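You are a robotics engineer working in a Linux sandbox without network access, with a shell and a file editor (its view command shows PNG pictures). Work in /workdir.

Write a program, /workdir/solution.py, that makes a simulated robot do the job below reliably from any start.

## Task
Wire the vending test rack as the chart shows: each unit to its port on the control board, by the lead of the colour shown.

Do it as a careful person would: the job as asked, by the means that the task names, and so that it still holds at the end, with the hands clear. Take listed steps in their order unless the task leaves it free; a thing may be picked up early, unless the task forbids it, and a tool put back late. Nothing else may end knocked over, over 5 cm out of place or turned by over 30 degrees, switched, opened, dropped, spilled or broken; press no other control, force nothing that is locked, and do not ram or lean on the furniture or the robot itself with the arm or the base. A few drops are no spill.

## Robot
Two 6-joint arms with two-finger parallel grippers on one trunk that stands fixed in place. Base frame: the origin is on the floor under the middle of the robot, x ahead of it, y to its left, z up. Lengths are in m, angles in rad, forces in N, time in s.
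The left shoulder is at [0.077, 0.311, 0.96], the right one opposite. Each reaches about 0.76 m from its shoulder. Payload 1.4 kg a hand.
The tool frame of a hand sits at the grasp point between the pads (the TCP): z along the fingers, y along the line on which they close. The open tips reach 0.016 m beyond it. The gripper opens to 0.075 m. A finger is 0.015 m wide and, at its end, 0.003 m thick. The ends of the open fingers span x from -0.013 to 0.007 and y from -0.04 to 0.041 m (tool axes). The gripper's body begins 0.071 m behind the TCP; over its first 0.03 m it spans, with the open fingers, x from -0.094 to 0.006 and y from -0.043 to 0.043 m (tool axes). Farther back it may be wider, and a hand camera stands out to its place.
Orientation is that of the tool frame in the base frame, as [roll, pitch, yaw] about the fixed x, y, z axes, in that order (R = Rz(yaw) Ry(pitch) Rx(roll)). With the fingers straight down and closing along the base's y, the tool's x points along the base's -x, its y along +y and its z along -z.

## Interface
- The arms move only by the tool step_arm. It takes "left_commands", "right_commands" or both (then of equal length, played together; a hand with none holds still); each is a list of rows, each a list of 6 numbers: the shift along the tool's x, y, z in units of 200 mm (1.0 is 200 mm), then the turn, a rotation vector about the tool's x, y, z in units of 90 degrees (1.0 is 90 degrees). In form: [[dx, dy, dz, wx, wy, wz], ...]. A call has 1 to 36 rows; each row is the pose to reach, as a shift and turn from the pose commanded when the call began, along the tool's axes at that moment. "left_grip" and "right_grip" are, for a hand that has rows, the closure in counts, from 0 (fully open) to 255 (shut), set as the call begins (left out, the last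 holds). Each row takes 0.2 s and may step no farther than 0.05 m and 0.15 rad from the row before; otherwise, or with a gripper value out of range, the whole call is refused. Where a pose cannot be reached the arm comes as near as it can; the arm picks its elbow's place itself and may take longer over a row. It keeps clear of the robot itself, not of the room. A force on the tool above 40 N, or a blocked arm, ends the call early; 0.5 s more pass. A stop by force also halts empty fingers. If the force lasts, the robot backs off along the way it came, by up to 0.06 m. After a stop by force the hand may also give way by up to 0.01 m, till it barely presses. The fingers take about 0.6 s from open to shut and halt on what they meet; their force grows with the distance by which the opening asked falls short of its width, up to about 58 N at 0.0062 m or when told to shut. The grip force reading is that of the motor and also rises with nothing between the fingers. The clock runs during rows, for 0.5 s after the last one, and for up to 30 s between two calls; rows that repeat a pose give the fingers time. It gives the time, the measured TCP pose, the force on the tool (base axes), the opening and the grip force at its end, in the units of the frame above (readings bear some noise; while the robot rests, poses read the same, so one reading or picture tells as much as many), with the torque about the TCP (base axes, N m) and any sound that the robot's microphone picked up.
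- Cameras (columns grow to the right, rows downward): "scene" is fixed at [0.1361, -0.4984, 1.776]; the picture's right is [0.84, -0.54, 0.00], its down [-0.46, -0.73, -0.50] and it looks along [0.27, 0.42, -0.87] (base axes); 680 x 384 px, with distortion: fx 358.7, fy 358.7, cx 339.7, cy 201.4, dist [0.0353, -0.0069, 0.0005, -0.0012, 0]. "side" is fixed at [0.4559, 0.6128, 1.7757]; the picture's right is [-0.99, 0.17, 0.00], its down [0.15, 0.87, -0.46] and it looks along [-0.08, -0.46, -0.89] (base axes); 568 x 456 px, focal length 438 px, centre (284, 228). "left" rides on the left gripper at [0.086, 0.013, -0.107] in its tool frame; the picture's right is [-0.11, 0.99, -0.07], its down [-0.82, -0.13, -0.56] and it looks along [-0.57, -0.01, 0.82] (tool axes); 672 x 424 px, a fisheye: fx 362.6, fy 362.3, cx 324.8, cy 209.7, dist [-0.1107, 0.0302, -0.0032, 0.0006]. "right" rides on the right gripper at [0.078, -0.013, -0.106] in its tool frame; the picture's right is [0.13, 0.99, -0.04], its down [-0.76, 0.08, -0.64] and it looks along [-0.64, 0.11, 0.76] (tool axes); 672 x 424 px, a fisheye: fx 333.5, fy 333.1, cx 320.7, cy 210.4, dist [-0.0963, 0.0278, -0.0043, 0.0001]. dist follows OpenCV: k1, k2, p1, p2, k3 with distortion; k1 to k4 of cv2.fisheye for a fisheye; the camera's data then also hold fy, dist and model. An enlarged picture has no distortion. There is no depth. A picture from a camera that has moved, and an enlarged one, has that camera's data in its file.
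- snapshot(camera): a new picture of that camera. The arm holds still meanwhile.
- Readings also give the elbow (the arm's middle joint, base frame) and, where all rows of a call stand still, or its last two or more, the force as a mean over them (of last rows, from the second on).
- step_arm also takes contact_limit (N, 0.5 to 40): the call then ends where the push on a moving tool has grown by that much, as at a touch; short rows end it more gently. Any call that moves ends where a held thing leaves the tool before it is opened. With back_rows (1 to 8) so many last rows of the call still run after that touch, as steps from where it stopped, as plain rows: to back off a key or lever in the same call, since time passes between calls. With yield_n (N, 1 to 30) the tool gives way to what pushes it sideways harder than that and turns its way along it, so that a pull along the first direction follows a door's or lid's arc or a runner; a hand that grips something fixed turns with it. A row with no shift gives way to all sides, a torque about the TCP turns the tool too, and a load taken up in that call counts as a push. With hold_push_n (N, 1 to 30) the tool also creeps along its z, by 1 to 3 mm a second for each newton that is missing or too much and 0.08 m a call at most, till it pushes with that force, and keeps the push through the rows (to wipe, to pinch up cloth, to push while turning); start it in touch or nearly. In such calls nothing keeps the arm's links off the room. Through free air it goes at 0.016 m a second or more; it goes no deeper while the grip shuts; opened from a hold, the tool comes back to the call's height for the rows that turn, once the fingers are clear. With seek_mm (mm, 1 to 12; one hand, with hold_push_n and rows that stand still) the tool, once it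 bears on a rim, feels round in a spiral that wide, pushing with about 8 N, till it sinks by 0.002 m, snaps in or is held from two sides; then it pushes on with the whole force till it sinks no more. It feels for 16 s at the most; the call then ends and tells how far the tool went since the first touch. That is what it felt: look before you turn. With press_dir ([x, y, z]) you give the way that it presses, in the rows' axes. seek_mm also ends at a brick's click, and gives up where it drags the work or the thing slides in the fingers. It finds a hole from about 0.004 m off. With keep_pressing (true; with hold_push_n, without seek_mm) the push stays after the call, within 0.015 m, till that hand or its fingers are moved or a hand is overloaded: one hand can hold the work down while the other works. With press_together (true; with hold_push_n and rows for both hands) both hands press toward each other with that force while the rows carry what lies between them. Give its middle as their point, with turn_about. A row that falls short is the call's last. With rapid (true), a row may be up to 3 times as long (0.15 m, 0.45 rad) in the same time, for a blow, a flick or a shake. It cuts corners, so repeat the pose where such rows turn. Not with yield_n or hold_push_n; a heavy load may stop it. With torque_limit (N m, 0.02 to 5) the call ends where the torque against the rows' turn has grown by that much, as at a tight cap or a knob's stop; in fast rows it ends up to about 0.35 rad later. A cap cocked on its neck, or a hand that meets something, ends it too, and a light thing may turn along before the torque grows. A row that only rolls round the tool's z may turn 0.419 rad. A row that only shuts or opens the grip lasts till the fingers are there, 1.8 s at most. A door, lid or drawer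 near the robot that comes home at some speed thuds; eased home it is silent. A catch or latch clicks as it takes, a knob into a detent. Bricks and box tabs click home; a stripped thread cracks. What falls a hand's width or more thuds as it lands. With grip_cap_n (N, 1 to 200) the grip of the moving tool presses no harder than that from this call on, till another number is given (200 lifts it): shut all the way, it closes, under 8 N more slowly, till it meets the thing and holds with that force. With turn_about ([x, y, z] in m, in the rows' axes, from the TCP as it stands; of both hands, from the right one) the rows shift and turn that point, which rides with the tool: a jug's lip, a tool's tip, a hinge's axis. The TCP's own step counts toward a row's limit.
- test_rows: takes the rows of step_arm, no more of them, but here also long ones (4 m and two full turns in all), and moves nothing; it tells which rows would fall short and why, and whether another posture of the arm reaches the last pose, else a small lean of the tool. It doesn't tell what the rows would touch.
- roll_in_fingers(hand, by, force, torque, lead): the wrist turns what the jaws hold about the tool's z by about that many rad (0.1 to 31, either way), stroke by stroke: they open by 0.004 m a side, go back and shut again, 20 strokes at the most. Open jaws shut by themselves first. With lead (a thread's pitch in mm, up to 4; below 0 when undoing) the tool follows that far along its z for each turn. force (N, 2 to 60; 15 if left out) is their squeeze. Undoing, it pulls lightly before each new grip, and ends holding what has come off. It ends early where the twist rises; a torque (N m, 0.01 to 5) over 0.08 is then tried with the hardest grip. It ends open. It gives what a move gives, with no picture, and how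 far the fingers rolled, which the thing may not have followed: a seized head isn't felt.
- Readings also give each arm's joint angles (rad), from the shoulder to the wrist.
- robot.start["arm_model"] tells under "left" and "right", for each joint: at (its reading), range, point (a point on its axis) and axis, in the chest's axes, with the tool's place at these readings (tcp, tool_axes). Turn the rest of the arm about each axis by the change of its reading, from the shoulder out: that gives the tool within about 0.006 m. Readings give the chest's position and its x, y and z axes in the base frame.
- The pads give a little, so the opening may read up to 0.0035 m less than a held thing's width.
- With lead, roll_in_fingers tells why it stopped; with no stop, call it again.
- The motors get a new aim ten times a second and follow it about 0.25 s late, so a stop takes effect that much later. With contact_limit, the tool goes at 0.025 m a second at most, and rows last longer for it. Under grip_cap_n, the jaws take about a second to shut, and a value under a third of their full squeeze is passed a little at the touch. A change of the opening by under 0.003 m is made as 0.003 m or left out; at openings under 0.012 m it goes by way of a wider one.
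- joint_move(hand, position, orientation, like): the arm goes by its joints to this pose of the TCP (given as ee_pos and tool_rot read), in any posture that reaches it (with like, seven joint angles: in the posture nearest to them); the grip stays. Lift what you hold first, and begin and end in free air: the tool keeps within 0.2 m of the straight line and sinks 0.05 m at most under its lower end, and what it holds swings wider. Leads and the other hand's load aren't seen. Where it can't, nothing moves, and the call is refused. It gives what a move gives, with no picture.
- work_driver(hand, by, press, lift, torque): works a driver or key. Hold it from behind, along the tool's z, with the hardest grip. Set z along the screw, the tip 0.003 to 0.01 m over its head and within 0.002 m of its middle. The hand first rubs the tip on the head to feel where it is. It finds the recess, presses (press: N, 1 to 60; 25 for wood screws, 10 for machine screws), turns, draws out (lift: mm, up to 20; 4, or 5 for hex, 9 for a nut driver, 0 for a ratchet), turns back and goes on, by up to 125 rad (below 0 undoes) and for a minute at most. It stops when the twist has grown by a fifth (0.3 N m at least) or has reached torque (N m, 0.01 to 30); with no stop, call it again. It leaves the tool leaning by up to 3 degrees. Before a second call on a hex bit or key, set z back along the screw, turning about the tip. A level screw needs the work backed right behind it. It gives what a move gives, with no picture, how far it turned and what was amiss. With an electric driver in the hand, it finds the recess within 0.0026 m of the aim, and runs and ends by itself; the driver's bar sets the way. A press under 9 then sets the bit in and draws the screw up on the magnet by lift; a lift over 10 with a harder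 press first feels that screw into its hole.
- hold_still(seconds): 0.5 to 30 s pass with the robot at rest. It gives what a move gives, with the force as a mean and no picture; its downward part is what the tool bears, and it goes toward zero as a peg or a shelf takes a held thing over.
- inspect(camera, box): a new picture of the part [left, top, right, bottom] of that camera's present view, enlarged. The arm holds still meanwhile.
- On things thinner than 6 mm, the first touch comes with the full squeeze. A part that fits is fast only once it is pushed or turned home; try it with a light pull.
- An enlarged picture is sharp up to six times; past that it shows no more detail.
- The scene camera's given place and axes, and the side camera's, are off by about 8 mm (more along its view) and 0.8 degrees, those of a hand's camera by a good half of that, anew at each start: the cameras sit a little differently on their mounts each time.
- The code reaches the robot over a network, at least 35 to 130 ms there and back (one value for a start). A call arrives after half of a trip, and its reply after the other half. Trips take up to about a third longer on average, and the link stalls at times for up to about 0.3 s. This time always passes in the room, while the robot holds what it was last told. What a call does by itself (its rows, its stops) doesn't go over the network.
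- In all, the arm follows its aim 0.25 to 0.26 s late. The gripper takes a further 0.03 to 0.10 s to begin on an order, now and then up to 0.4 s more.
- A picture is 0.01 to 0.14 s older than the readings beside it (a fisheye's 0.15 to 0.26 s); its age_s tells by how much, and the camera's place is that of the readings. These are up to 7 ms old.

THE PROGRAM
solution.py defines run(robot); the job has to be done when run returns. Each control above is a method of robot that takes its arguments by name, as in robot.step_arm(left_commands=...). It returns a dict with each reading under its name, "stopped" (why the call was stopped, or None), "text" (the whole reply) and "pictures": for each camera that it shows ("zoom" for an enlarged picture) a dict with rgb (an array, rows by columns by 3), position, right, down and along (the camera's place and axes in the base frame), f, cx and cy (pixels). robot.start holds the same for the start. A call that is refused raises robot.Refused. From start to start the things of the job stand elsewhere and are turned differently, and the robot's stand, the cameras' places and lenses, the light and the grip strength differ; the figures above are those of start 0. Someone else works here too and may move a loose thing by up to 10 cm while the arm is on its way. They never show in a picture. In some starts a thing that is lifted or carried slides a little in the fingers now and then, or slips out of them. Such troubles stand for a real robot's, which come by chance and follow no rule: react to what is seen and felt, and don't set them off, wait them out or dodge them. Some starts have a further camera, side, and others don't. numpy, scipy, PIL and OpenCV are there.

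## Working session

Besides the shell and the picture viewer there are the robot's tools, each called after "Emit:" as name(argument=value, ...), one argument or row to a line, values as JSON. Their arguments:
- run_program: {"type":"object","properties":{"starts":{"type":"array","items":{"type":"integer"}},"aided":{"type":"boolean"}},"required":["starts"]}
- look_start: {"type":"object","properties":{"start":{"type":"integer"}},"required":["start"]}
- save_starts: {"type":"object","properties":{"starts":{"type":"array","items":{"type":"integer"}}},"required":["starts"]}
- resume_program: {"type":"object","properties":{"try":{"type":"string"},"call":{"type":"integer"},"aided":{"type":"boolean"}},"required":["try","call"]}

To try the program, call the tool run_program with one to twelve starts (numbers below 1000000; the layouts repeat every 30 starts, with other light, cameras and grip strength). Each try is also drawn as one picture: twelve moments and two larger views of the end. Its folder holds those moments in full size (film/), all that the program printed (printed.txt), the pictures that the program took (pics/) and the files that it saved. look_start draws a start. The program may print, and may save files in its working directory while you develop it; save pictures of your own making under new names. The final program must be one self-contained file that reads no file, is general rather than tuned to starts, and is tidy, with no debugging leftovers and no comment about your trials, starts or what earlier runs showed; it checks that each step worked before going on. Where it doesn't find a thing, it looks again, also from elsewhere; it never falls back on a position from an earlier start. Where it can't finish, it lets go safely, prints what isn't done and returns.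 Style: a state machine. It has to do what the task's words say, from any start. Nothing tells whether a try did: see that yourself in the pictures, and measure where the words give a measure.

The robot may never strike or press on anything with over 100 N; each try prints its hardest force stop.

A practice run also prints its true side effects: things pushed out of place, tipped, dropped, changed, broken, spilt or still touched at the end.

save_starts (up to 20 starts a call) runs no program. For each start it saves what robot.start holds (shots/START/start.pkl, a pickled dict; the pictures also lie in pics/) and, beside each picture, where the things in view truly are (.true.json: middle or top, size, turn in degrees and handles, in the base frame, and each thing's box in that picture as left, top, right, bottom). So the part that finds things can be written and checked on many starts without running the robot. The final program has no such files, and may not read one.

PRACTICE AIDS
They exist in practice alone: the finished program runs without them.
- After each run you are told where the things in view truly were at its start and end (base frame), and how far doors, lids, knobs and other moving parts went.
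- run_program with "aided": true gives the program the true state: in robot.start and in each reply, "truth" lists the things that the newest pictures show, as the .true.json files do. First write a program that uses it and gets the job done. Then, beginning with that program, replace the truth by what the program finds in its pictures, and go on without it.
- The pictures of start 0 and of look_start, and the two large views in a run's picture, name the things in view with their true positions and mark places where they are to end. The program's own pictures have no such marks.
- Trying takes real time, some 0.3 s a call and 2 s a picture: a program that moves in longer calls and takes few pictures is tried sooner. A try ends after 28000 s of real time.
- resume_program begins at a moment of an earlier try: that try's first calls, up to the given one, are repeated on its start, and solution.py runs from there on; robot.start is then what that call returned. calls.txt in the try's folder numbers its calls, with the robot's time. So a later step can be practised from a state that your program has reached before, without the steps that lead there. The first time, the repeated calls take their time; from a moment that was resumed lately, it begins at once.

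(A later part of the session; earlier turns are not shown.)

View /workdir/tmp/m.png

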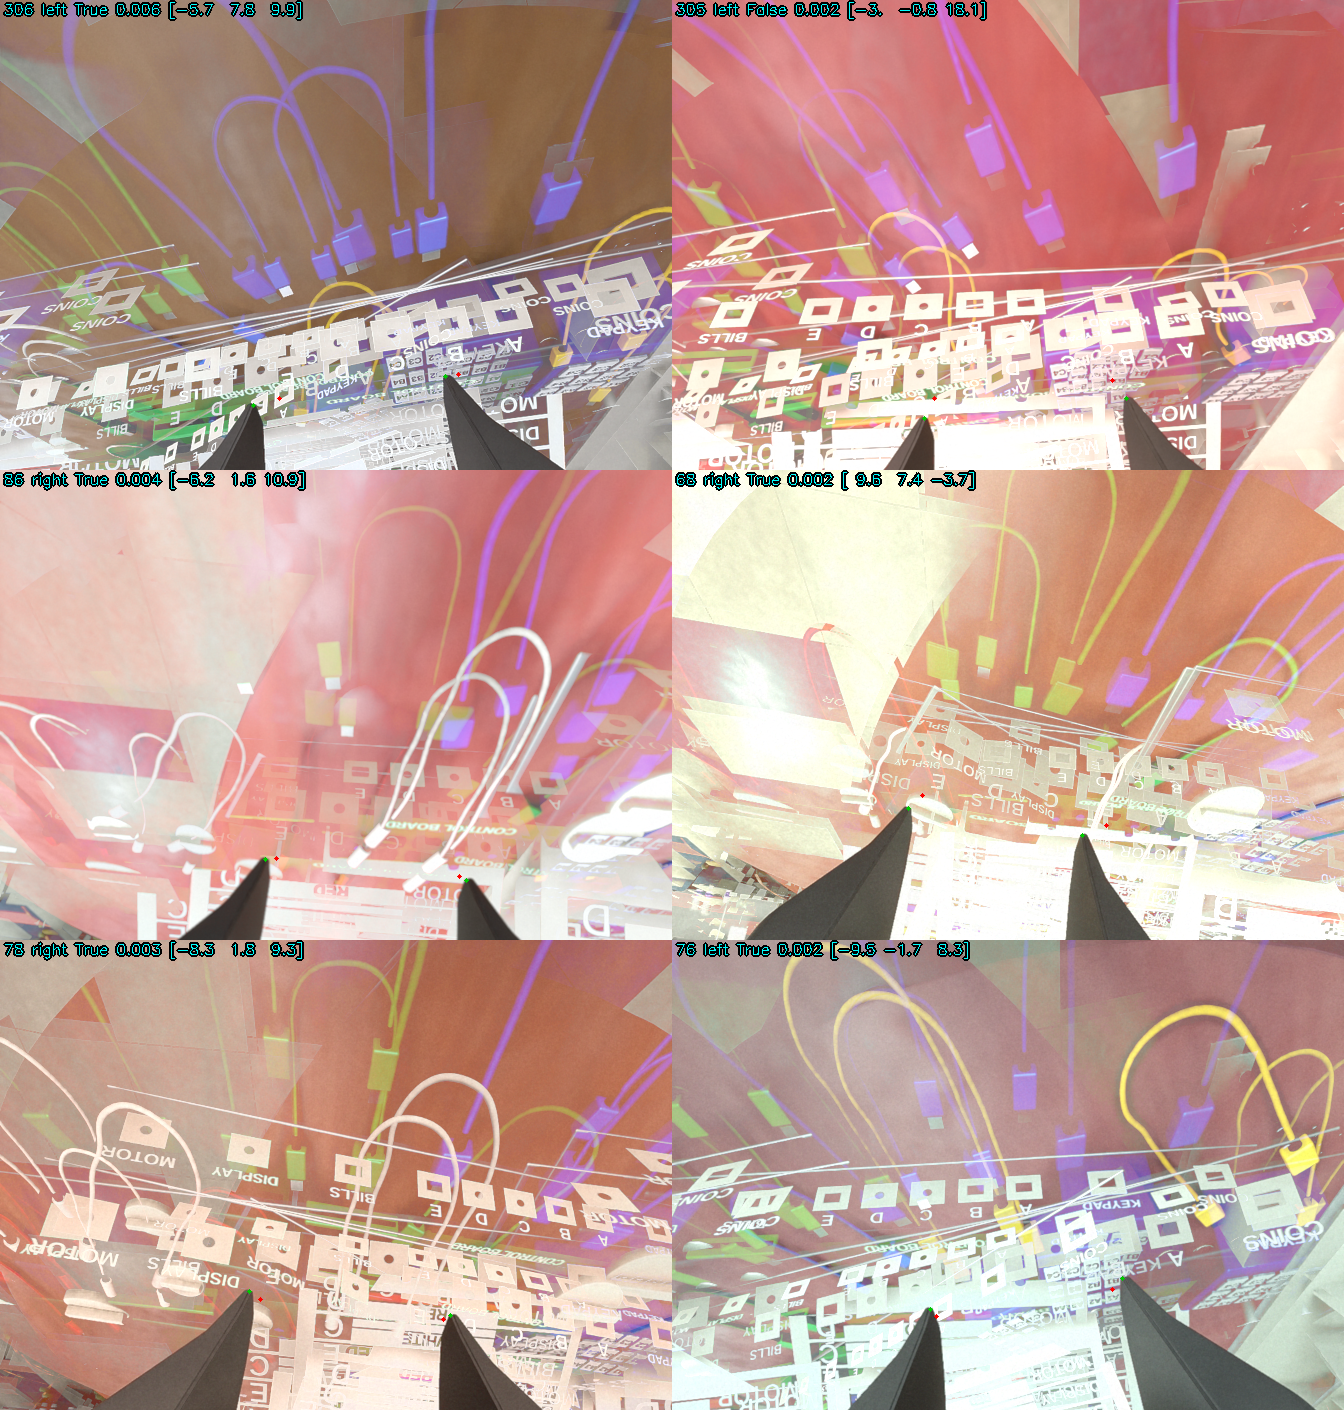

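```bash
cd /workdir && cat dev/p5_arm.py
```

```text
# ---------------------------------------------------------------------------------------------- the arms

OPEN = 0.075
JOINT_GIVE = np.array([0, 0.04, 0.025, 0.02, 0, 0])
STIFFNESS = np.array([80.0, 80.0, 80.0, 10.0, 10.0, 10.0])
CAMERA_FIELD = np.array([0.85, 0.62])
FINGERTIPS = np.array([[0.004, -0.039, 0.016], [0.004, 0.039, 0.016]])


class Chain:
    """Forward and inverse kinematics of one arm, for many poses at once."""

    def __init__(self, model, chest):
        self.used = [k for k, axis in enumerate(model["axis"]) if norm(np.array(axis)) > 0.5]
        self.rest = np.array(model["at"])[self.used]
        self.low, self.high = np.array(model["range"])[self.used].T
        self.points = apply(chest, np.array(model["point"])[self.used])
        self.axes = unit(np.array(model["axis"])[self.used]) @ chest[:3, :3].T
        self.tool = chest @ pose(model["tcp"], Rotation.from_matrix(np.array(model["tool_axes"]).T).as_matrix())

    def forward(self, angles):
        """Tool poses, joint places and joint axes for rows of joint angles."""
        R, shift = np.tile(np.eye(3), (len(angles), 1, 1)), np.zeros((len(angles), 3))
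        places, axes = [], []
        for point, axis, turn in zip(self.points, self.axes, (angles - self.rest).T):
            places.append(R @ point + shift)
            axes.append(R @ axis)
            K = np.cross(np.eye(3), axis)
            R = R @ (np.eye(3) + np.sin(turn)[:, None, None] * K + (1 - np.cos(turn))[:, None, None] * (K @ K))
            shift = places[-1] - R @ point
        tools = np.tile(np.eye(4), (len(angles), 1, 1))
        tools[:, :3, :3], tools[:, :3, 3] = R, shift
        return tools @ self.tool, np.stack(places, 1), np.stack(axes, 1)

    def sag(self, angles):
        """How far each joint gives under the hand's weight."""
        tools, places, axes = self.forward(angles)
        weight_at = (places[:, -1] + tools[:, :3, 3]) / 2
        return (np.cross(weight_at[:, None] - places, -UP) * axes).sum(2) * JOINT_GIVE

    def solve(self, targets, margin=0.0, near=None):
        """Joint angles for tool poses, and whether each is reached with the elbow bent and off the limits."""
        targets = np.array(targets).reshape(-1, 4, 4)
        upper_arm, forearm = unit(np.diff(self.points[1:4], axis=0))
        low, high = self.low + margin, self.high - margin
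        low[2] = self.rest[2] - np.arccos(upper_arm @ forearm) + max(0.03, 0.2 + 3 * margin)
        angles = np.broadcast_to(np.clip(self.rest if near is None else near, low, high), (len(targets), 6))
        for _ in range(40):
            tools, places, axes = self.forward(angles)
            shift = targets[:, :3, 3] - tools[:, :3, 3]
            turn = rotvec(targets[:, :3, :3] @ tools[:, :3, :3].transpose(0, 2, 1))
            error = np.concatenate([shift, 0.25 * turn], 1)
            Jt = np.concatenate([np.cross(axes, tools[:, None, :3, 3] - places), 0.25 * axes], 2)
            damping = (1e-5 + 0.02 * norm(error))[:, None, None] * np.eye(6)
            for _ in range(2):
                step = np.linalg.solve(Jt @ Jt.transpose(0, 2, 1) + damping, Jt @ error[..., None])[..., 0]
                Jt[np.where(step < 0, angles <= low, angles >= high)] = 0
            angles = np.clip(angles + step * np.minimum(1, 0.5 / (norm(step) + 1e-9))[:, None], low, high)
            if norm(step).max() < 2e-5:
                break
        return angles, norm(error) < 1e-3


def picture_pose(picture):
    axes = np.array([picture["right"], picture["down"], picture["along"]], float).T
    return pose(picture["position"], Rotation.from_matrix(axes).as_matrix())


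class Arm:
    """One arm with its camera. All poses that go in and out are the hand's true ones, in the rack's frame.

    They differ from the readings by the joints' offsets and sag; the offsets and the rack's place are learnt
    from sights of the rack.
    """

    def __init__(self, robot, name):
        self.robot, self.name, self.partner = robot, name, None
        self.side = 1 if name == "left" else -1
        start = robot.start
        self.chain = Chain(start["arm_model"][name], pose(start["chest position"], np.array(start["chest axes"]).T))
        self.base, self.offsets, self.snaps = np.eye(4), np.zeros(6), 0
        self.read(start)
        self.command, self.command_known = self.angles.copy(), True
        self.lens = {key: value for key, value in start["pictures"][name].items() if key != "rgb"}
        self.given_mount = inv(self.reading) @ picture_pose(self.lens)
        self.mount = self.given_mount.copy()

    def read(self, reply):
        rotation = Rotation.from_euler("xyz", reply[self.name + "_tool_rot"]).as_matrix()
        self.angles = np.array(reply[self.name + "_joint angles"])[self.chain.used]
        self.take_reading(pose(reply[self.name + "_ee_pos"], rotation))
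        self.force = self.base[:3, :3] @ reply[self.name + "_contact_force"]
        self.width = reply[self.name + "_width"]
        self.listen(reply)

    def listen(self, reply):
        self.snaps += "snap" in (reply.get("heard") or "")

    def take_reading(self, reading):
        self.reading = reading
        self.angles = self.chain.solve(reading, -0.2, self.angles)[0][0]

    def true_pose(self, angles):
        angles = np.atleast_2d(angles)
        return self.base @ self.chain.forward(angles + self.offsets + self.chain.sag(angles))[0]

    def solve(self, poses, margin=0.03):
        """The motor angles that put the hand at each pose, and whether the arm can take them."""
        true_angles, reached = self.chain.solve(inv(self.base) @ np.array(poses), -0.1)
        angles = true_angles - self.offsets
        angles -= self.chain.sag(angles - self.chain.sag(angles))
        allowed, within = self.chain.solve(self.chain.forward(angles)[0], margin, angles + 1e-3)
        return allowed, reached & within

    @property
    def tool(self):
        return self.true_pose(self.angles)[0]

    @property
    def aim(self):
        return self.true_pose(self.command)[0]

    @property
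    def lag(self):
        return norm((self.aim - self.tool)[:3, 3])

    @property
    def shoulder(self):
        return apply(self.base, self.chain.points[1])

    def stretch(self, place):
        return norm((place - self.shoulder)[:2])

    def calibrate(self, sights):
        """Fits the rack's place and the joints' offsets to pairs of motor angles and camera poses."""
        angles, cameras = (np.array(column) for column in zip(*sights))
        rough = cameras[0] @ inv(self.chain.forward(angles[:1])[0][0] @ self.mount)
        mount = self.mount
        spread = np.r_[0.004, 0.004, 1e-4, 0.01, 0.01, 0.06, 0.06, 0.06, [0.001] * 3, [0.008] * 3]

        def misfit(x):
            self.base = level(x[:3], x[3]) @ pose(rotation=rot([x[4], x[5], 0]))
            self.offsets, self.mount = x[6:12], nudged(mount, x[12:18])
            errors = [np.r_[difference(T @ self.mount, camera)] for T, camera in zip(self.true_pose(angles), cameras)]
            return np.r_[(errors / np.repeat([0.0015, 0.004], 3)).ravel(), x[4:] / spread]

        fit = least_squares(misfit, np.r_[rough[:3, 3], heading_of(rough), np.zeros(14)], loss="soft_l1")
        return np.median(np.abs(misfit(fit.x))) < 2

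    def centre_camera(self, views):
        """Corrects the camera's place on the hand by the open fingertips, which stay dark in all the views."""
        brightest = cv2.GaussianBlur(np.max([view.rgb.max(2) for view in views], 0), (0, 0), 0.7)
        view = View(dict(rgb=views[0].rgb, f=views[0].f, cx=views[0].centre[0], cy=views[0].centre[1]), self.mount)
        span = 0.1 * view.f
        across, ahead = np.meshgrid(np.arange(-span, span, 0.25), np.arange(-1.5 * span, span, 0.25))
        tips = []
        for tip in FINGERTIPS:
            pixel = view.project(tip)
            forward = unit(pixel - view.project(tip + [0, 0.003 * np.sign(tip[1]), -0.02]))
            grid = pixel + ahead[..., None] * forward + across[..., None] * [-forward[1], forward[0]]
            patch = sample(brightest, grid)
            dark, light = np.percentile(patch, [2, 60])
            labels, count = ndimage.label(patch < 0.55 * dark + 0.45 * light)
            if not count:
                return False
            finger = labels == 1 + np.argmax(np.bincount(labels.ravel())[1:])
            tips.append(grid[finger & (ahead > ahead[finger].max() - 0.005 * view.f)].mean(0))
        fit = least_squares(lambda shift: (view.project(FINGERTIPS - shift) - tips).ravel(), np.zeros(3))
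        if norm(fit.x) > 0.016 or norm(fit.fun) > 0.02 * view.f:
            return False
        self.mount = shifted(self.mount, fit.x)
        return True

    def within_reach(self, T):
        """This pose, drawn toward the shoulder as far as it takes to reach it."""
        inward = unit((self.shoulder - T[:3, 3]) * [1, 1, 0])
        poses = [shifted(T, inward * shift) for shift in np.arange(0, 0.25, 0.01)]
        return poses[np.argmax(self.solve(poses)[1])]

    def drive(self, path, width=None, **options):
        """Runs through motor angles, with a row for each or more. Gives why the robot stopped early, or None."""
        if width is not None:
            options[self.name + "_grip"] = int(round(255 * (1 - width / OPEN)))
        path = np.array([self.command, *path])
        for _ in range(2):
            poses = self.chain.forward(path)[0]
            counts = [len(between(A, B, 0.045, 0.14)) for A, B in zip(poses, poses[1:])]
            path = np.vstack([path[0], *[np.linspace(a, b, n + 1)[1:] for a, b, n in zip(path, path[1:], counts)]])
        for first in range(1, len(path), 36):
            part = path[first:first + 36]
            steps = inv(self.chain.forward(self.command[None])[0][0]) @ self.chain.forward(part)[0]
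            rows = [[*map(float, T[:3, 3] / 0.2), *map(float, rotvec(T[:3, :3]) / (np.pi / 2))] for T in steps]
            reply = self.robot.step_arm(**{self.name + "_commands": rows}, **options)
            self.read(reply)
            self.partner.read(reply)
            self.command = part[-1]
            if "out of reach" in reply["text"]:
                self.command, self.command_known = self.angles, False
            if reply["stopped"]:
                for arm in (self, self.partner):
                    arm.command, arm.command_known = arm.angles, False
                return reply["stopped"]
        return None

    def restate(self):
        """Rows count from the pose last commanded. Where the robot has altered that, it is given anew, close by
        and with the joints off their limits."""
        angles, like = self.chain.solve(self.reading, 0.08, self.angles)[0], np.zeros(7)
        like[self.chain.used], target = angles[0], self.chain.forward(angles)[0][0]
        orientation = Rotation.from_matrix(target[:3, :3]).as_euler("xyz")
        with contextlib.suppress(self.robot.Refused):
            self.read(self.robot.joint_move(hand=self.name, position=target[:3, 3].tolist(),
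                                            orientation=orientation.tolist(), like=like.tolist()))
            self.command, self.command_known = angles[0], True

    def move(self, *waypoints, step=0.04, rest=0, **options):
        """Goes along straight lines through the waypoints and stands for rest rows."""
        poses = route([self.aim, *waypoints], step)
        return self.drive(self.solve(poses + poses[-1:] * rest, 0.01)[0], **options)

    def grip(self, width):
        self.drive([self.command] * 3, width=width)

    def correct(self, target, step=0.015):
        """Goes to a pose close by, allowing for how far friction leaves the hand from its aim."""
        shift, turn = difference(self.tool, self.aim)
        share = 1 / max(1, norm(shift) / 0.008, norm(turn) / 0.04)
        self.move(pose(target[:3, 3] + share * shift, rot(share * turn) @ target[:3, :3]), step=step, rest=1)

    def settle(self, target, within):
        """Corrects till the hand rests this near to a pose. False if something holds it back."""
        for _ in range(3):
            self.correct(target)
            if norm((target - self.tool)[:3, 3]) < within or self.lag > 0.014:
                break
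        return norm((target - self.tool)[:3, 3]) < within + 0.005

    def loaded(self, target, point, force):
        """The motor angles at which the soft joints hold the hand at a pose while a point of it exerts a force."""
        angles = self.solve([target], 0.01)[0][0]
        _, places, axes = self.chain.forward((angles + self.offsets)[None])
        leverage = np.cross(axes[0], apply(inv(self.base), point) - places[0]) @ self.base[:3, :3].T
        return angles + leverage @ force / STIFFNESS

    def look(self, target, half_width):
        """A picture round a point; half_width is the tangent of half the angle that it spans."""
        local = apply(inv(self.tool @ self.mount), target)
        wanted = local[:2] / max(local[2], 1e-3)
        middle = np.clip(wanted, -CAMERA_FIELD, CAMERA_FIELD)
        off = norm(unit(np.r_[wanted, 1]) - unit(np.r_[middle, 1]))
        return self.picture(middle, max(half_width, min(half_width + off, 0.7)))

    def picture(self, middle, half_width):
        lens = self.lens
        K = np.array([[lens["f"], 0, lens["cx"]], [0, lens.get("fy", lens["f"]), lens["cy"]], [0, 0, 1]])
        ends = np.add(middle, [[[-half_width, 0], [half_width, 0]]])
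        (left, row_a), (right, row_b) = cv2.fisheye.distortPoints(ends, K, np.array(lens["dist"], float))[0]
        row = int(np.clip((row_a + row_b) / 2, 8, 415))
        left = int(np.clip(left, 0, 640))
        box = [left, row - 8, int(np.clip(right, left + 24, 672)), row + 8]
        reply = self.robot.inspect(camera=self.name, box=box)
        picture = reply["pictures"]["zoom"]
        self.listen(reply)
        self.take_reading(picture_pose(picture) @ inv(self.given_mount))
        return View(picture, self.tool @ self.mount)
```

```bash
cd /workdir && cat dev/p8_job.py
```

```text
# ---------------------------------------------------------------------------------------------- the job

# Poses of the left hand as (x, y, z, heading, lean); the right hand mirrors them.
FIRST_SIGHTS = ((0.38, 0.1, 0.94, 0, 28), (0.3, 0.15, 0.97, -10, 35), (0.44, 0.1, 0.97, -15, 30))
RACK_SIGHTS = ((-0.1, 0, 0.13, 0, 38), (-0.09, 0.13, 0.12, -10, 38), (-0.1, 0.28, 0.17, -30, 25),
               (0.04, 0.44, 0.16, 0, 15), (0.02, 0.42, 0.16, 0, 15), (-0.09, 0.14, 0.24, -5, 15))
CHART_SIGHTS = ((-0.07, 0.03, 0.32, 0, 55), (-0.1, 0.12, 0.36, -10, 50), (-0.04, -0.03, 0.34, -5, 45))
LOOKOUTS = (((-0.06, 0.15, 0.25, 0, 5), (-0.1, 0.13, 0)), ((0.04, 0.33, 0.25, 0, 25), (0.15, 0.36, 0)),
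            ((0.04, 0.48, 0.25, -10, 25), (0.1, 0.46, 0)), ((-0.03, 0.3, 0.24, -10, 12), (-0.07, 0.29, 0)),
            ((0.1, 0.33, 0.26, -65, 20), (0.15, 0.29, 0)), ((-0.05, 0.03, 0.2, -20, 20), (-0.09, 0.03, 0)),
            ((0.2, 0.3, 0.36, 0, 25), (0.38, 0.3, 0)))
SOCKET_SIGHTS = ((-0.035, 0, 0.13, 32), (-0.03, 0.04, 0.16, 20), (-0.045, -0.04, 0.12, 36))
SEARCH = 0.0015 * np.array([(0, 0), (0, 0), (0, 1), (0, -1), (1, 0), (-1, 0)])
EASY_REACH = 0.59
FLEX = 0.00022
HOME_WITHIN = 0.0026
PICKS_PER_LEAD = 16
TIPPINGS_PER_LEAD = 8


class Lead:
    def __init__(self, unit_name, colour, port):
        self.unit, self.colour, self.port = unit_name, colour, port
        self.shape = ROUND if port in ROUND_SOCKETS else FLAT
        self.span = SOCKETS[unit_name] - SOCKETS[port]
        self.picks, self.tippings, self.caught, self.hangs_free = 0, 0, False, True


class Job:
    """The state machine. Each state does one step, checks it and returns the next state."""

    def __init__(self, robot):
        self.scene = Scene()
        self.hands = [Hand(robot, name, self.scene) for name in ("left", "right")]
        self.hands[1].partner, self.hands[0].partner = self.hands
        self.hand = self.hands[0]
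        self.leads = []
        self.lead = self.socket = self.grasp = self.goal = None
        self.misses, self.ways_to_tip = 0, []
        self.latched, self.standing_out, self.reviewed = set(), set(), set()
        self.repushes = dict.fromkeys(SOCKETS, 0)

    def use(self, hand):
        hand.partner.park()
        self.hand = hand
        return hand

    def own_hand(self):
        return self.hands[SOCKETS[self.lead.unit] < 0]

    def inserter(self, socket):
        """The hand on the lead's side, unless it would have to stretch to this socket and the other is nearer."""
        own, place = self.own_hand(), seat(socket)[:3, 3]
        return own if own.stretch(place) < max(EASY_REACH, own.partner.stretch(place)) else own.partner

    def open_sockets(self, lead):
        return [socket for socket in (lead.port, lead.unit) if socket not in self.scene.filled]

    def calibrate(self):
        """Finds the rack with each hand, and from several sights of it how the arm and its camera truly stand."""
        for hand in self.hands:
            self.use(hand)
            sights, views = [], []
            for group in (FIRST_SIGHTS, RACK_SIGHTS):
                for sight in group:
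                    hand.move(hand.mirrored(*sight), rest=1)
                    views.append(hand.picture([0, -0.2], 1.0))
                    rack = find_rack(views[-1])
                    if rack is not None:
                        sights.append((hand.angles, inv(rack) @ views[-1].camera))
                    if sights and group is FIRST_SIGHTS:
                        break
                if group is RACK_SIGHTS:
                    hand.centre_camera(views)
                if not sights or not hand.calibrate(sights):
                    return self.finish
        return self.study_chart

    def study_chart(self):
        for hand, sight in itertools.product(self.hands[::-1], CHART_SIGHTS):
            self.use(hand).travel(hand.mirrored(*sight))
            view = hand.look(np.array([0.2, 0, 0.12]), 0.8)
            self.scene.chart = find_chart(view)
            rows = None if self.scene.chart is None else read_chart(view, self.scene.chart)
            if rows:
                self.leads = sorted((Lead(*row) for row in rows), key=lambda lead: abs(lead.span))
                return self.survey
        return self.finish

    def look_out(self, lookout):
        self.hand.travel(self.hand.mirrored(*lookout[0]), width=OPEN)
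        return self.hand.look(np.multiply(lookout[1], [1, self.hand.side, 1]), 0.85)

    def survey(self):
        views = []
        for hand in self.hands[::-1]:
            self.use(hand)
            views += [self.look_out(lookout) for lookout in LOOKOUTS[:3]]
        self.scene.table_middle[:2], self.scene.table_radius = find_table(views)
        for lead in self.leads:
            found = [hit for view in views for hit in find_plugs(view, lead.colour, lead.shape, self.scene)]
            self.scene.loose[lead.colour] = [plug for plug, sureness in distinct(found)[:2] if sureness > SURE]
        return self.choose_lead

    def choose_lead(self):
        """Goes on with the first lead that is not done. When none is left, every plug gets a last look."""
        for self.lead in self.leads:
            if self.open_sockets(self.lead) and self.lead.picks < PICKS_PER_LEAD:
                self.lead.picks += 1
                self.use(self.own_hand())
                return self.locate
        for self.socket in sorted(self.scene.filled - self.reviewed, key=SOCKETS.get):
            self.lead = next(lead for lead in self.leads if self.socket in (lead.port, lead.unit))
            self.use(self.inserter(self.socket))
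            self.reviewed.add(self.socket)
            return self.check
        return self.finish

    def lookouts_near(self, plugs):
        middle = np.mean([plug[:3, 3] for plug in plugs], 0) * [1, self.hand.side, 1]
        return sorted(LOOKOUTS, key=lambda lookout: norm(middle - lookout[1]))

    def locate(self):
        """Finds the lead's loose plugs, looking first where they were last."""
        hand, lead, scene = self.hand, self.lead, self.scene
        wanted, found = len(self.open_sockets(lead)), []
        hand.overlook_rack()
        for lookout in self.lookouts_near(scene.loose[lead.colour] or [seat(lead.unit)]):
            for hit in find_plugs(self.look_out(lookout), lead.colour, lead.shape, scene)[:4]:
                if len(found) < wanted and len(distinct(found + [hit])) > len(found):
                    hit = hit if hit[1] > SURE + 0.1 else hand.confirm(lead, hit[0])
                    found = distinct(found + [hit]) if hit[1] > SURE else found
            if len(found) == wanted:
                break
        scene.loose[lead.colour] = [plug for plug, _ in found]
        if not found:
            lead.picks += 4
            return self.choose_lead
        return self.plan_drag if lead.caught else self.plan

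    def pairs(self):
        """The loose plugs, each with the socket that leaves the cable uncrossed, in the order of work."""
        lead, plugs, sockets = self.lead, self.scene.loose[self.lead.colour], self.open_sockets(self.lead)
        if len(plugs) < len(sockets) and all(map(in_front, plugs)):
            return [(plug, min(sockets, key=lambda socket: abs(SOCKETS[socket] - plug[1, 3]))) for plug in plugs]
        leftward = np.cross(UP, sum(plug[:3, 0] for plug in plugs))
        pairs = list(zip(sorted(plugs, key=lambda plug: np.sign(lead.span) * plug[:3, 3] @ leftward), sockets))
        short_of_unit = sum(plug[1, 3] - SOCKETS[socket] for plug, socket in pairs) * lead.span < 0
        return pairs[::-1] if short_of_unit and all(map(in_front, plugs)) else pairs

    def stages(self, plug, socket, reverse=False):
        """Poses before the rack, the best first, in which to lay a plug down for a better grasp."""
        side, lead = self.hand.side, self.lead
        y = SOCKETS[socket] if in_front(plug) else side * (0.245 if socket == lead.port else 0.315)
        outward = np.sign(lead.span) * (1 if socket == lead.unit else -1)
        unwound = wrap(heading_of(plug) - outward) + outward
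        heading = wrap(unwound / 2 + np.pi) if reverse else side * 0.25 * (not in_front(plug))
        return [level([-0.07, y + short, PLUG_HEIGHT], heading) for short in (0, 0.07 * side)]

    def adopt(self, hand, plug, width, leans, yaws, goals, tilts=(0, -13, 13)):
        """Takes up the best of these grasps as the next one. False if none will do."""
        planned = hand.plan_grasp(plug, width, leans, yaws, goals, tilts)
        if planned:
            self.grasp, self.goal = planned
            self.use(hand)
        return bool(planned)

    def plan(self):
        """Picks the plug to take next and where it goes: to a socket if it can, else to a better place."""
        hand, width, pairs = self.hand, self.lead.shape.width, self.pairs()
        leans, yaws = (30, 20, 40, 10, 47, 0, -10), np.array([0, -12, 12, -24, 24, -35, 35, -45, 45])
        gathered = all(in_front(plug) for plug, _ in pairs)
        for plug, self.socket in pairs:
            inserter, stages = self.inserter(self.socket), self.stages(plug, self.socket)
            in_turn = gathered or inserter is hand and plug is pairs[0][0]
            if in_turn and self.adopt(inserter, plug, width, (40, 43, 37), yaws[:5], [seat(self.socket)]):
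                return self.pick
            self.socket = None
            staged = norm((plug - stages[0])[:2, 3]) < 0.025 and abs(heading_of(plug)) < 25 * DEG
            if not staged and self.adopt(hand, plug, width, leans, yaws, stages):
                return self.pick
        for plug, socket in pairs:
            if self.adopt(hand, plug, width, leans, yaws + 180, self.stages(plug, socket, reverse=True)):
                return self.pick
        return self.plan_drag

    def drag_goals(self, spot, plug):
        """Where a spot on the cable has to go, so that its plug comes to lie in the open and within reach."""
        hand, (x, y), heading = self.hand, spot[:2, 3], heading_of(spot)
        if in_front(plug):
            place = [x - 0.1 - plug[0, 3], y - 0.02 * hand.side, 0.012]
        else:
            nearer = max(0.06, hand.stretch(plug[:3, 3]) - 0.57)
            place = [max(0.02, x - nearer), hand.side * np.clip(abs(y), 0.4, 0.44), 0.012]
        return [level(place, heading - turn) for turn in (np.clip(heading_of(plug) / 2, -0.4, 0.4), heading / 2)]

    def plan_drag(self):
        """Picks a spot to grip the cable: near a plug that cannot be grasped, or near the corner that holds it."""
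        hand, lead, scene = self.hand, self.lead, self.scene
        plugs, spots = scene.loose[lead.colour], []
        views = [self.look_out(lookout) for lookout in self.lookouts_near(plugs)[:5]]
        for plug in plugs:
            cable = trace_cable(views, lead.colour, plug, scene)
            for index in range(4, min(48, len(cable) - 2), 2):
                along = cable[index - 2] - cable[index + 2]
                spot = level(cable[index] + 0.0015 * UP, wrap(2 * np.arctan2(along[1], along[0])) / 2)
                distance = norm(cable[index] - [-0.04, 0.29 * hand.side, 0]) if lead.caught else 0.005 * index
                spots.append((distance + 0.03 * len(hand.failed_near(spot)), spot, plug))
        spots.sort(key=lambda ranked: ranked[0])
        for yaws, (_, spot, plug) in itertools.product(((0, -15, 15, -28, 28), (-40, 40, -55, 55)), spots):
            if self.adopt(hand, spot, 0.012, (20, 30, 40, 46), yaws, self.drag_goals(spot, plug), tilts=[0]):
                return self.drag
        return self.plan_askew

    def plan_askew(self):
        """As a last resort, allows a grasp that is far from square to the plug."""
        lead, self.socket = self.lead, None
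        lead.picks += 2
        lead.caught = False
        for plug, socket in self.pairs() if lead.picks < PICKS_PER_LEAD else []:
            if self.adopt(self.hand, plug, lead.shape.width, (30, 38, 42, 46), range(-60, 61, 10),
                          self.stages(plug, socket), tilts=(0, -13, 13, -25, 25)):
                return self.pick
        return self.choose_lead

    def drag(self):
        """Draws the lead into the open by its cable."""
        hand, grasp = self.hand, self.grasp
        hand.travel(shifted(grasp.tool(), 0.03 * UP), width=grasp.opening)
        if not hand.settle(shifted(grasp.tool(), 0.004 * UP), 0.005):
            return self.withdraw
        hand.drive([hand.loaded(shifted(grasp.tool(), -0.003 * UP), grasp.plug[:3, 3], -2 * UP)] * 2)
        hand.grip(0)
        if hand.width > 0:
            self.lead.caught = False
        else:
            hand.failed_grasps.append(grasp.tool())
        self.ways_to_tip = [1, -1, 1] if grasp.plug[0, 3] < 0.03 else [-1, 1, -1]
        lifted, end = shifted(grasp.tool(), 0.02 * UP), shifted(self.goal @ grasp.hold, 0.015 * UP)
        follows = hand.pull(lifted, hand.within_reach(shifted(lifted, 0.8 * (end - lifted)[1, 3] * LEFT)), end)
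        return self.set_aside if follows else self.free

    def set_aside(self):
        self.hand.pull(self.hand.within_reach(self.goal @ self.grasp.hold))
        self.hand.let_go(0.05 * UP)
        return self.choose_lead

    def pick(self):
        """Comes down on the plug in stages, looking where it lies each time, and grips it."""
        hand, lead, grasp = self.hand, self.lead, self.grasp
        rest = [plug for plug in self.scene.loose[lead.colour] if plug is not grasp.plug]
        hand.travel(shifted(grasp.tool(), 0.045 * UP), width=grasp.opening)
        for height, reach, within in ((0.018, 0.015, 0.01), (0, 0.006, 0.0022)):
            plug, sureness = hand.confirm(lead, grasp.plug, reach)
            if sureness > LIKELY and plug[:3, 0] @ grasp.plug[:3, 0] < 0:
                self.scene.loose[lead.colour] = rest + [plug]
                lead.picks += 1
                return self.plan if sureness > SURE and lead.picks < PICKS_PER_LEAD else self.withdraw
            if sureness > (LIKELY if norm((plug - grasp.plug)[:2, 3]) < reach / 2 else SURE + 0.05):
                hand.refit(grasp, plug)
            elif height and not hand.failed_near(grasp.plug):
                return self.withdraw
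            if height and not hand.solve([grasp.tool()], 0)[1][0]:
                return self.plan_drag
            if not hand.settle(shifted(grasp.tool(), height * UP), within):
                return self.withdraw
        hand.grip(0)
        hand.hold = grasp.hold
        if not hand.has_plug(lead.shape):
            return self.withdraw
        hand.move(shifted(hand.aim, 0.03 * UP - 0.008 * hand.held[:3, 0]), step=0.015)
        self.scene.loose[lead.colour] = rest
        is_outer = any(hand.side * (grasp.plug - other)[1, 3] > 0 for other in rest)
        self.misses, self.ways_to_tip = 0, [-1] if is_outer and not lead.tippings else [-1, 1, -1]
        in_the_open = in_front(grasp.plug) and lead.hangs_free
        return self.carry if in_the_open or len(self.open_sockets(lead)) == 1 else self.hoist

    def withdraw(self):
        """Gives up a grasp, so that another is tried next."""
        self.hand.failed_grasps.append(self.grasp.tool())
        self.hand.let_go(0.05 * UP)
        return self.choose_lead

    def hoist(self):
        """Lifts the lead till it hangs free."""
        hand, side = self.hand, self.hand.side
        x, y = hand.held[:2, 3] * [1, side]
        halfway = level([x - 0.03, side * (y + 0.02), 0.2], heading_of(hand.held) / 2) @ hold_at(40 * DEG)
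        top = hand.aloft(min(x, 0.16), np.clip(y, 0.41, 0.46))
        return self.land if hand.pull(shifted(hand.aim, 0.1 * UP), hand.within_reach(halfway), top) else self.free

    def land(self):
        """Takes the hanging lead round the rack's end and lands its other plug in front."""
        hand, y = self.hand, 0.24 if self.socket else 0.28
        if not hand.has_plug(self.lead.shape):
            return self.recover
        lowered = hand.within_reach(pose([-0.06, hand.side * y, 0.24]) @ hold_at(40 * DEG))
        if (hand.move(hand.aloft(0.06, 0.41), hand.aloft(-0.02, 0.37), hand.aloft(-0.02, y), step=0.02, rest=5)
                or hand.move(lowered, step=0.012)):
            return self.recover
        self.scene.loose[self.lead.colour], self.lead.hangs_free = [], True
        return self.carry

    def free(self):
        """The cable is caught under the rack: the other hand tips the rack while this one draws the lead out."""
        hand, lead, side, by_cable = self.hand, self.lead, self.hand.side, self.hand.hold is None
        lead.hangs_free = False
        if not self.ways_to_tip or lead.tippings >= TIPPINGS_PER_LEAD or not (by_cable or hand.has_plug(lead.shape)):
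            return self.put_back
        way = self.ways_to_tip.pop()
        slack = shifted(self.grasp.tool(), [-0.005, 0, 0.015 if by_cable else 0.035])
        if len(self.ways_to_tip) < 2 and lead.tippings:
            slack[:2, 3] = 0.1 if by_cable and way < 0 else np.clip(slack[0, 3] - 0.03, 0.03, 0.1), 0.38 * side
            hand.pull(*hand.way_to(hand.within_reach(slack)))
        else:
            hand.pull(slack)
        lead.tippings += 1
        hand.partner.tip_rack(way)
        height, strain = (0.06, FIRM_STRAIN) if by_cable and way > 0 else (slack[2, 3], LIGHT_STRAIN)
        hand.pull(hand.within_reach(pose([min(slack[0, 3], 0.2), 0.47 * side, height], slack[:3, :3])), strain=strain)
        length = max(norm(hand.tool[:3, 3] - [0.1, 0.3 * side, 0]), 0.17 * by_cable)
        rising = [np.clip(slack[0, 3], 0.05, 0.13), (0.3 + 0.6 * length) * side, max(0.8 * length, 0.06)]
        free = hand.pull(hand.within_reach(pose(rising, slack[:3, :3])))
        free = free and (by_cable or hand.pull(hand.aloft(0.13, 0.43)) and hand.has_plug(lead.shape))
        hand.partner.lower_rack()
        if not free:
            return self.free
        lead.caught = False
        return self.set_aside if by_cable else self.land

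    def put_back(self):
        self.hand.pull(shifted(self.grasp.tool(), 0.03 * UP), shifted(self.grasp.tool(), 0.003 * UP))
        self.hand.let_go(0.05 * UP)
        self.lead.picks += 1
        self.lead.caught = True
        return self.choose_lead

    def carry(self):
        hand, shape = self.hand, self.lead.shape
        offset = -(shape.nose + 0.012) * AHEAD if self.socket else 0.03 * UP
        hand.travel(shifted(self.goal, offset + 0.015 * (UP - AHEAD)) @ hand.hold, step=0.02)
        if not hand.has_plug(shape) or self.socket and not hand.sight_rack():
            return self.recover
        hand.measure_hold(self.lead)
        hand.correct(shifted(self.goal, offset) @ hand.hold)
        return self.align if self.socket else self.lay_down

    def lay_down(self):
        hand = self.hand
        hand.correct(shifted(self.goal, 0.002 * UP) @ hand.hold)
        self.scene.loose[self.lead.colour].append(hand.held)
        hand.let_go(0.05 * UP)
        return self.choose_lead

    def recover(self):
        """Puts down what is left in the fingers, to take it anew."""
        hand = self.hand
        hand.hold = hold_at(35 * DEG)
        self.socket, self.goal = None, pose([-0.07, np.clip(hand.tool[1, 3], -0.3, 0.3), PLUG_HEIGHT])
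        hand.travel(shifted(self.goal, 0.03 * UP) @ hand.hold, step=0.02)
        return self.lay_down

    def align(self):
        """Brings the plug's tip just before the socket, a little to one side or another after a miss."""
        hand, shape = self.hand, self.lead.shape
        if self.misses >= len(SEARCH) or not hand.measure_hold(self.lead) or not hand.can_insert():
            return self.recover
        self.goal = shifted(seat(self.socket), np.r_[0, SEARCH[self.misses]] + 0.0006 * UP)
        for gap in (0.007, 0.004, 0.003, 0.0025, 0.002):
            hand.correct(shifted(self.goal, -(shape.nose + gap) * AHEAD) @ hand.hold)
            if hand.lag > 0.025 or not hand.sight_rack():
                return self.recover
            if gap < 0.005 and norm((apply(hand.held, shape.tip) - self.goal[:3, 3])[1:]) < 0.0011:
                return self.enter
        return self.back_out

    def depth(self):
        """How far the held plug's nose is in its socket."""
        return apply(self.hand.held, self.lead.shape.tip)[0]

    def press(self, force, sideways=0.0):
        along = self.hand.held[0, 3] - self.goal[0, 3] + 0.002 * (force > 0)
        return self.hand.press(shifted(self.goal, along * AHEAD), force, sideways)

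    def enter(self):
        hand, shape = self.hand, self.lead.shape
        hand.snaps = 0
        hand.correct(shifted(self.goal, (0.002 - shape.nose) * AHEAD) @ hand.hold, step=0.003)
        for force in (3, 6, 9):
            self.press(force)
            if force > 3 and hand.sight_rack() and self.depth() > 0.002:
                return self.push
        self.press(0)
        return self.back_out

    def back_out(self):
        hand = self.hand
        self.misses += 1
        for force in (-4, -8, -12):
            if self.depth() > 0.003:
                self.press(force)
        hand.move(shifted(self.goal, -(self.lead.shape.nose + 0.013) * AHEAD) @ hand.hold, rest=1)
        return self.align

    def push(self):
        """Pushes harder and harder, at last with a wiggle, till the plug snaps in or the rack gives way."""
        hand, nose = self.hand, self.lead.shape.nose
        for force in range(10, 25 if self.repushes[self.socket] > 1 else 23, 2):
            wiggle = 2 * (force > 14) * (-1) ** (force // 2)
            if hand.snaps or self.press(force, wiggle) or self.depth() > nose + 0.003 + FLEX * force:
                break
        self.press(3)
        if hand.snaps:
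            self.latched.add(self.socket)
        elif self.socket not in self.latched and hand.sight_rack() and self.depth() < nose - 0.002:
            return self.back_out
        self.press(-2)
        self.press(0)
        hand.let_go([-0.015, 0, 0.04])
        return self.check

    def look_at_socket(self, lead, socket):
        """The pose of the plug in this socket, or None if none is seen there from any of three places."""
        hand = self.hand
        for x, y, z, lean in SOCKET_SIGHTS:
            hand.travel(hand.within_reach(pose([x, SOCKETS[socket] + y, z], tool_axes(0, lean * DEG))), rest=1)
            plug = hand.in_socket(lead, socket) if hand.sight_rack() else None
            if plug is not None:
                return plug
        return None

    def check(self):
        """Looks whether the plug is home. One that stands out or has not snapped in is pushed again."""
        lead, socket = self.lead, self.socket
        plug = self.look_at_socket(lead, socket)
        self.scene.filled.discard(socket)
        self.standing_out.discard(socket)
        if plug is None and socket in self.reviewed:
            self.latched.discard(socket)
            self.reviewed.discard(socket)
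        if plug is not None:
            if plug[0, 3] < -BODY_HALF - HOME_WITHIN:
                self.standing_out.add(socket)
            if socket not in self.latched - self.standing_out and self.repushes[socket] < 3:
                self.repushes[socket] += 1
                self.grasp = Grasp(pose(plug[:3, 3]), np.eye(4), hold_at(40 * DEG), lead.shape.width + 0.013)
                return self.regrip
        if plug is not None or socket in self.latched:
            self.scene.filled.add(socket)
        return self.choose_lead

    def regrip(self):
        hand, grasp = self.hand, self.grasp
        hand.travel(shifted(grasp.tool(), [-0.012, 0, 0.03]), width=grasp.opening)
        for height in (0.012, 0, 0):
            if not hand.sight_rack():
                return self.check
            hand.correct(shifted(grasp.tool(), height * UP))
        hand.grip(0)
        if not hand.has_plug(self.lead.shape):
            hand.let_go([-0.015, 0, 0.04])
            return self.check
        hand.hold, hand.snaps = inv(grasp.plug) @ hand.tool, 0
        self.goal, self.misses = seat(self.socket), 0
        return self.push

    def give_up(self):
        """After a call that the robot has refused: sets the rack and a held plug down."""
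        with contextlib.suppress(self.hand.robot.Refused):
            self.hand.partner.lower_rack()
            if self.hand.hold is not None:
                self.recover()()
        return self.finish

    def finish(self):
        for hand in self.hands:
            with contextlib.suppress(hand.robot.Refused):
                hand.park()
        if not self.leads:
            print("Nothing is wired: the rack or its chart could not be made out.")
        for lead in self.leads:
            for socket in (lead.port, lead.unit):
                if socket not in self.scene.filled - self.standing_out:
                    print(f"Not done: the {lead.colour} lead is not home in {socket}.")


def in_front(plug):
    return plug[0, 3] < -0.015 and abs(plug[1, 3]) < 0.34


def run(robot):
    job = Job(robot)
    state = job.calibrate
    while state:
        try:
            state = state()
        except robot.Refused as refusal:
            print(f"The robot refused a call: {refusal}")
            state = job.give_up
```

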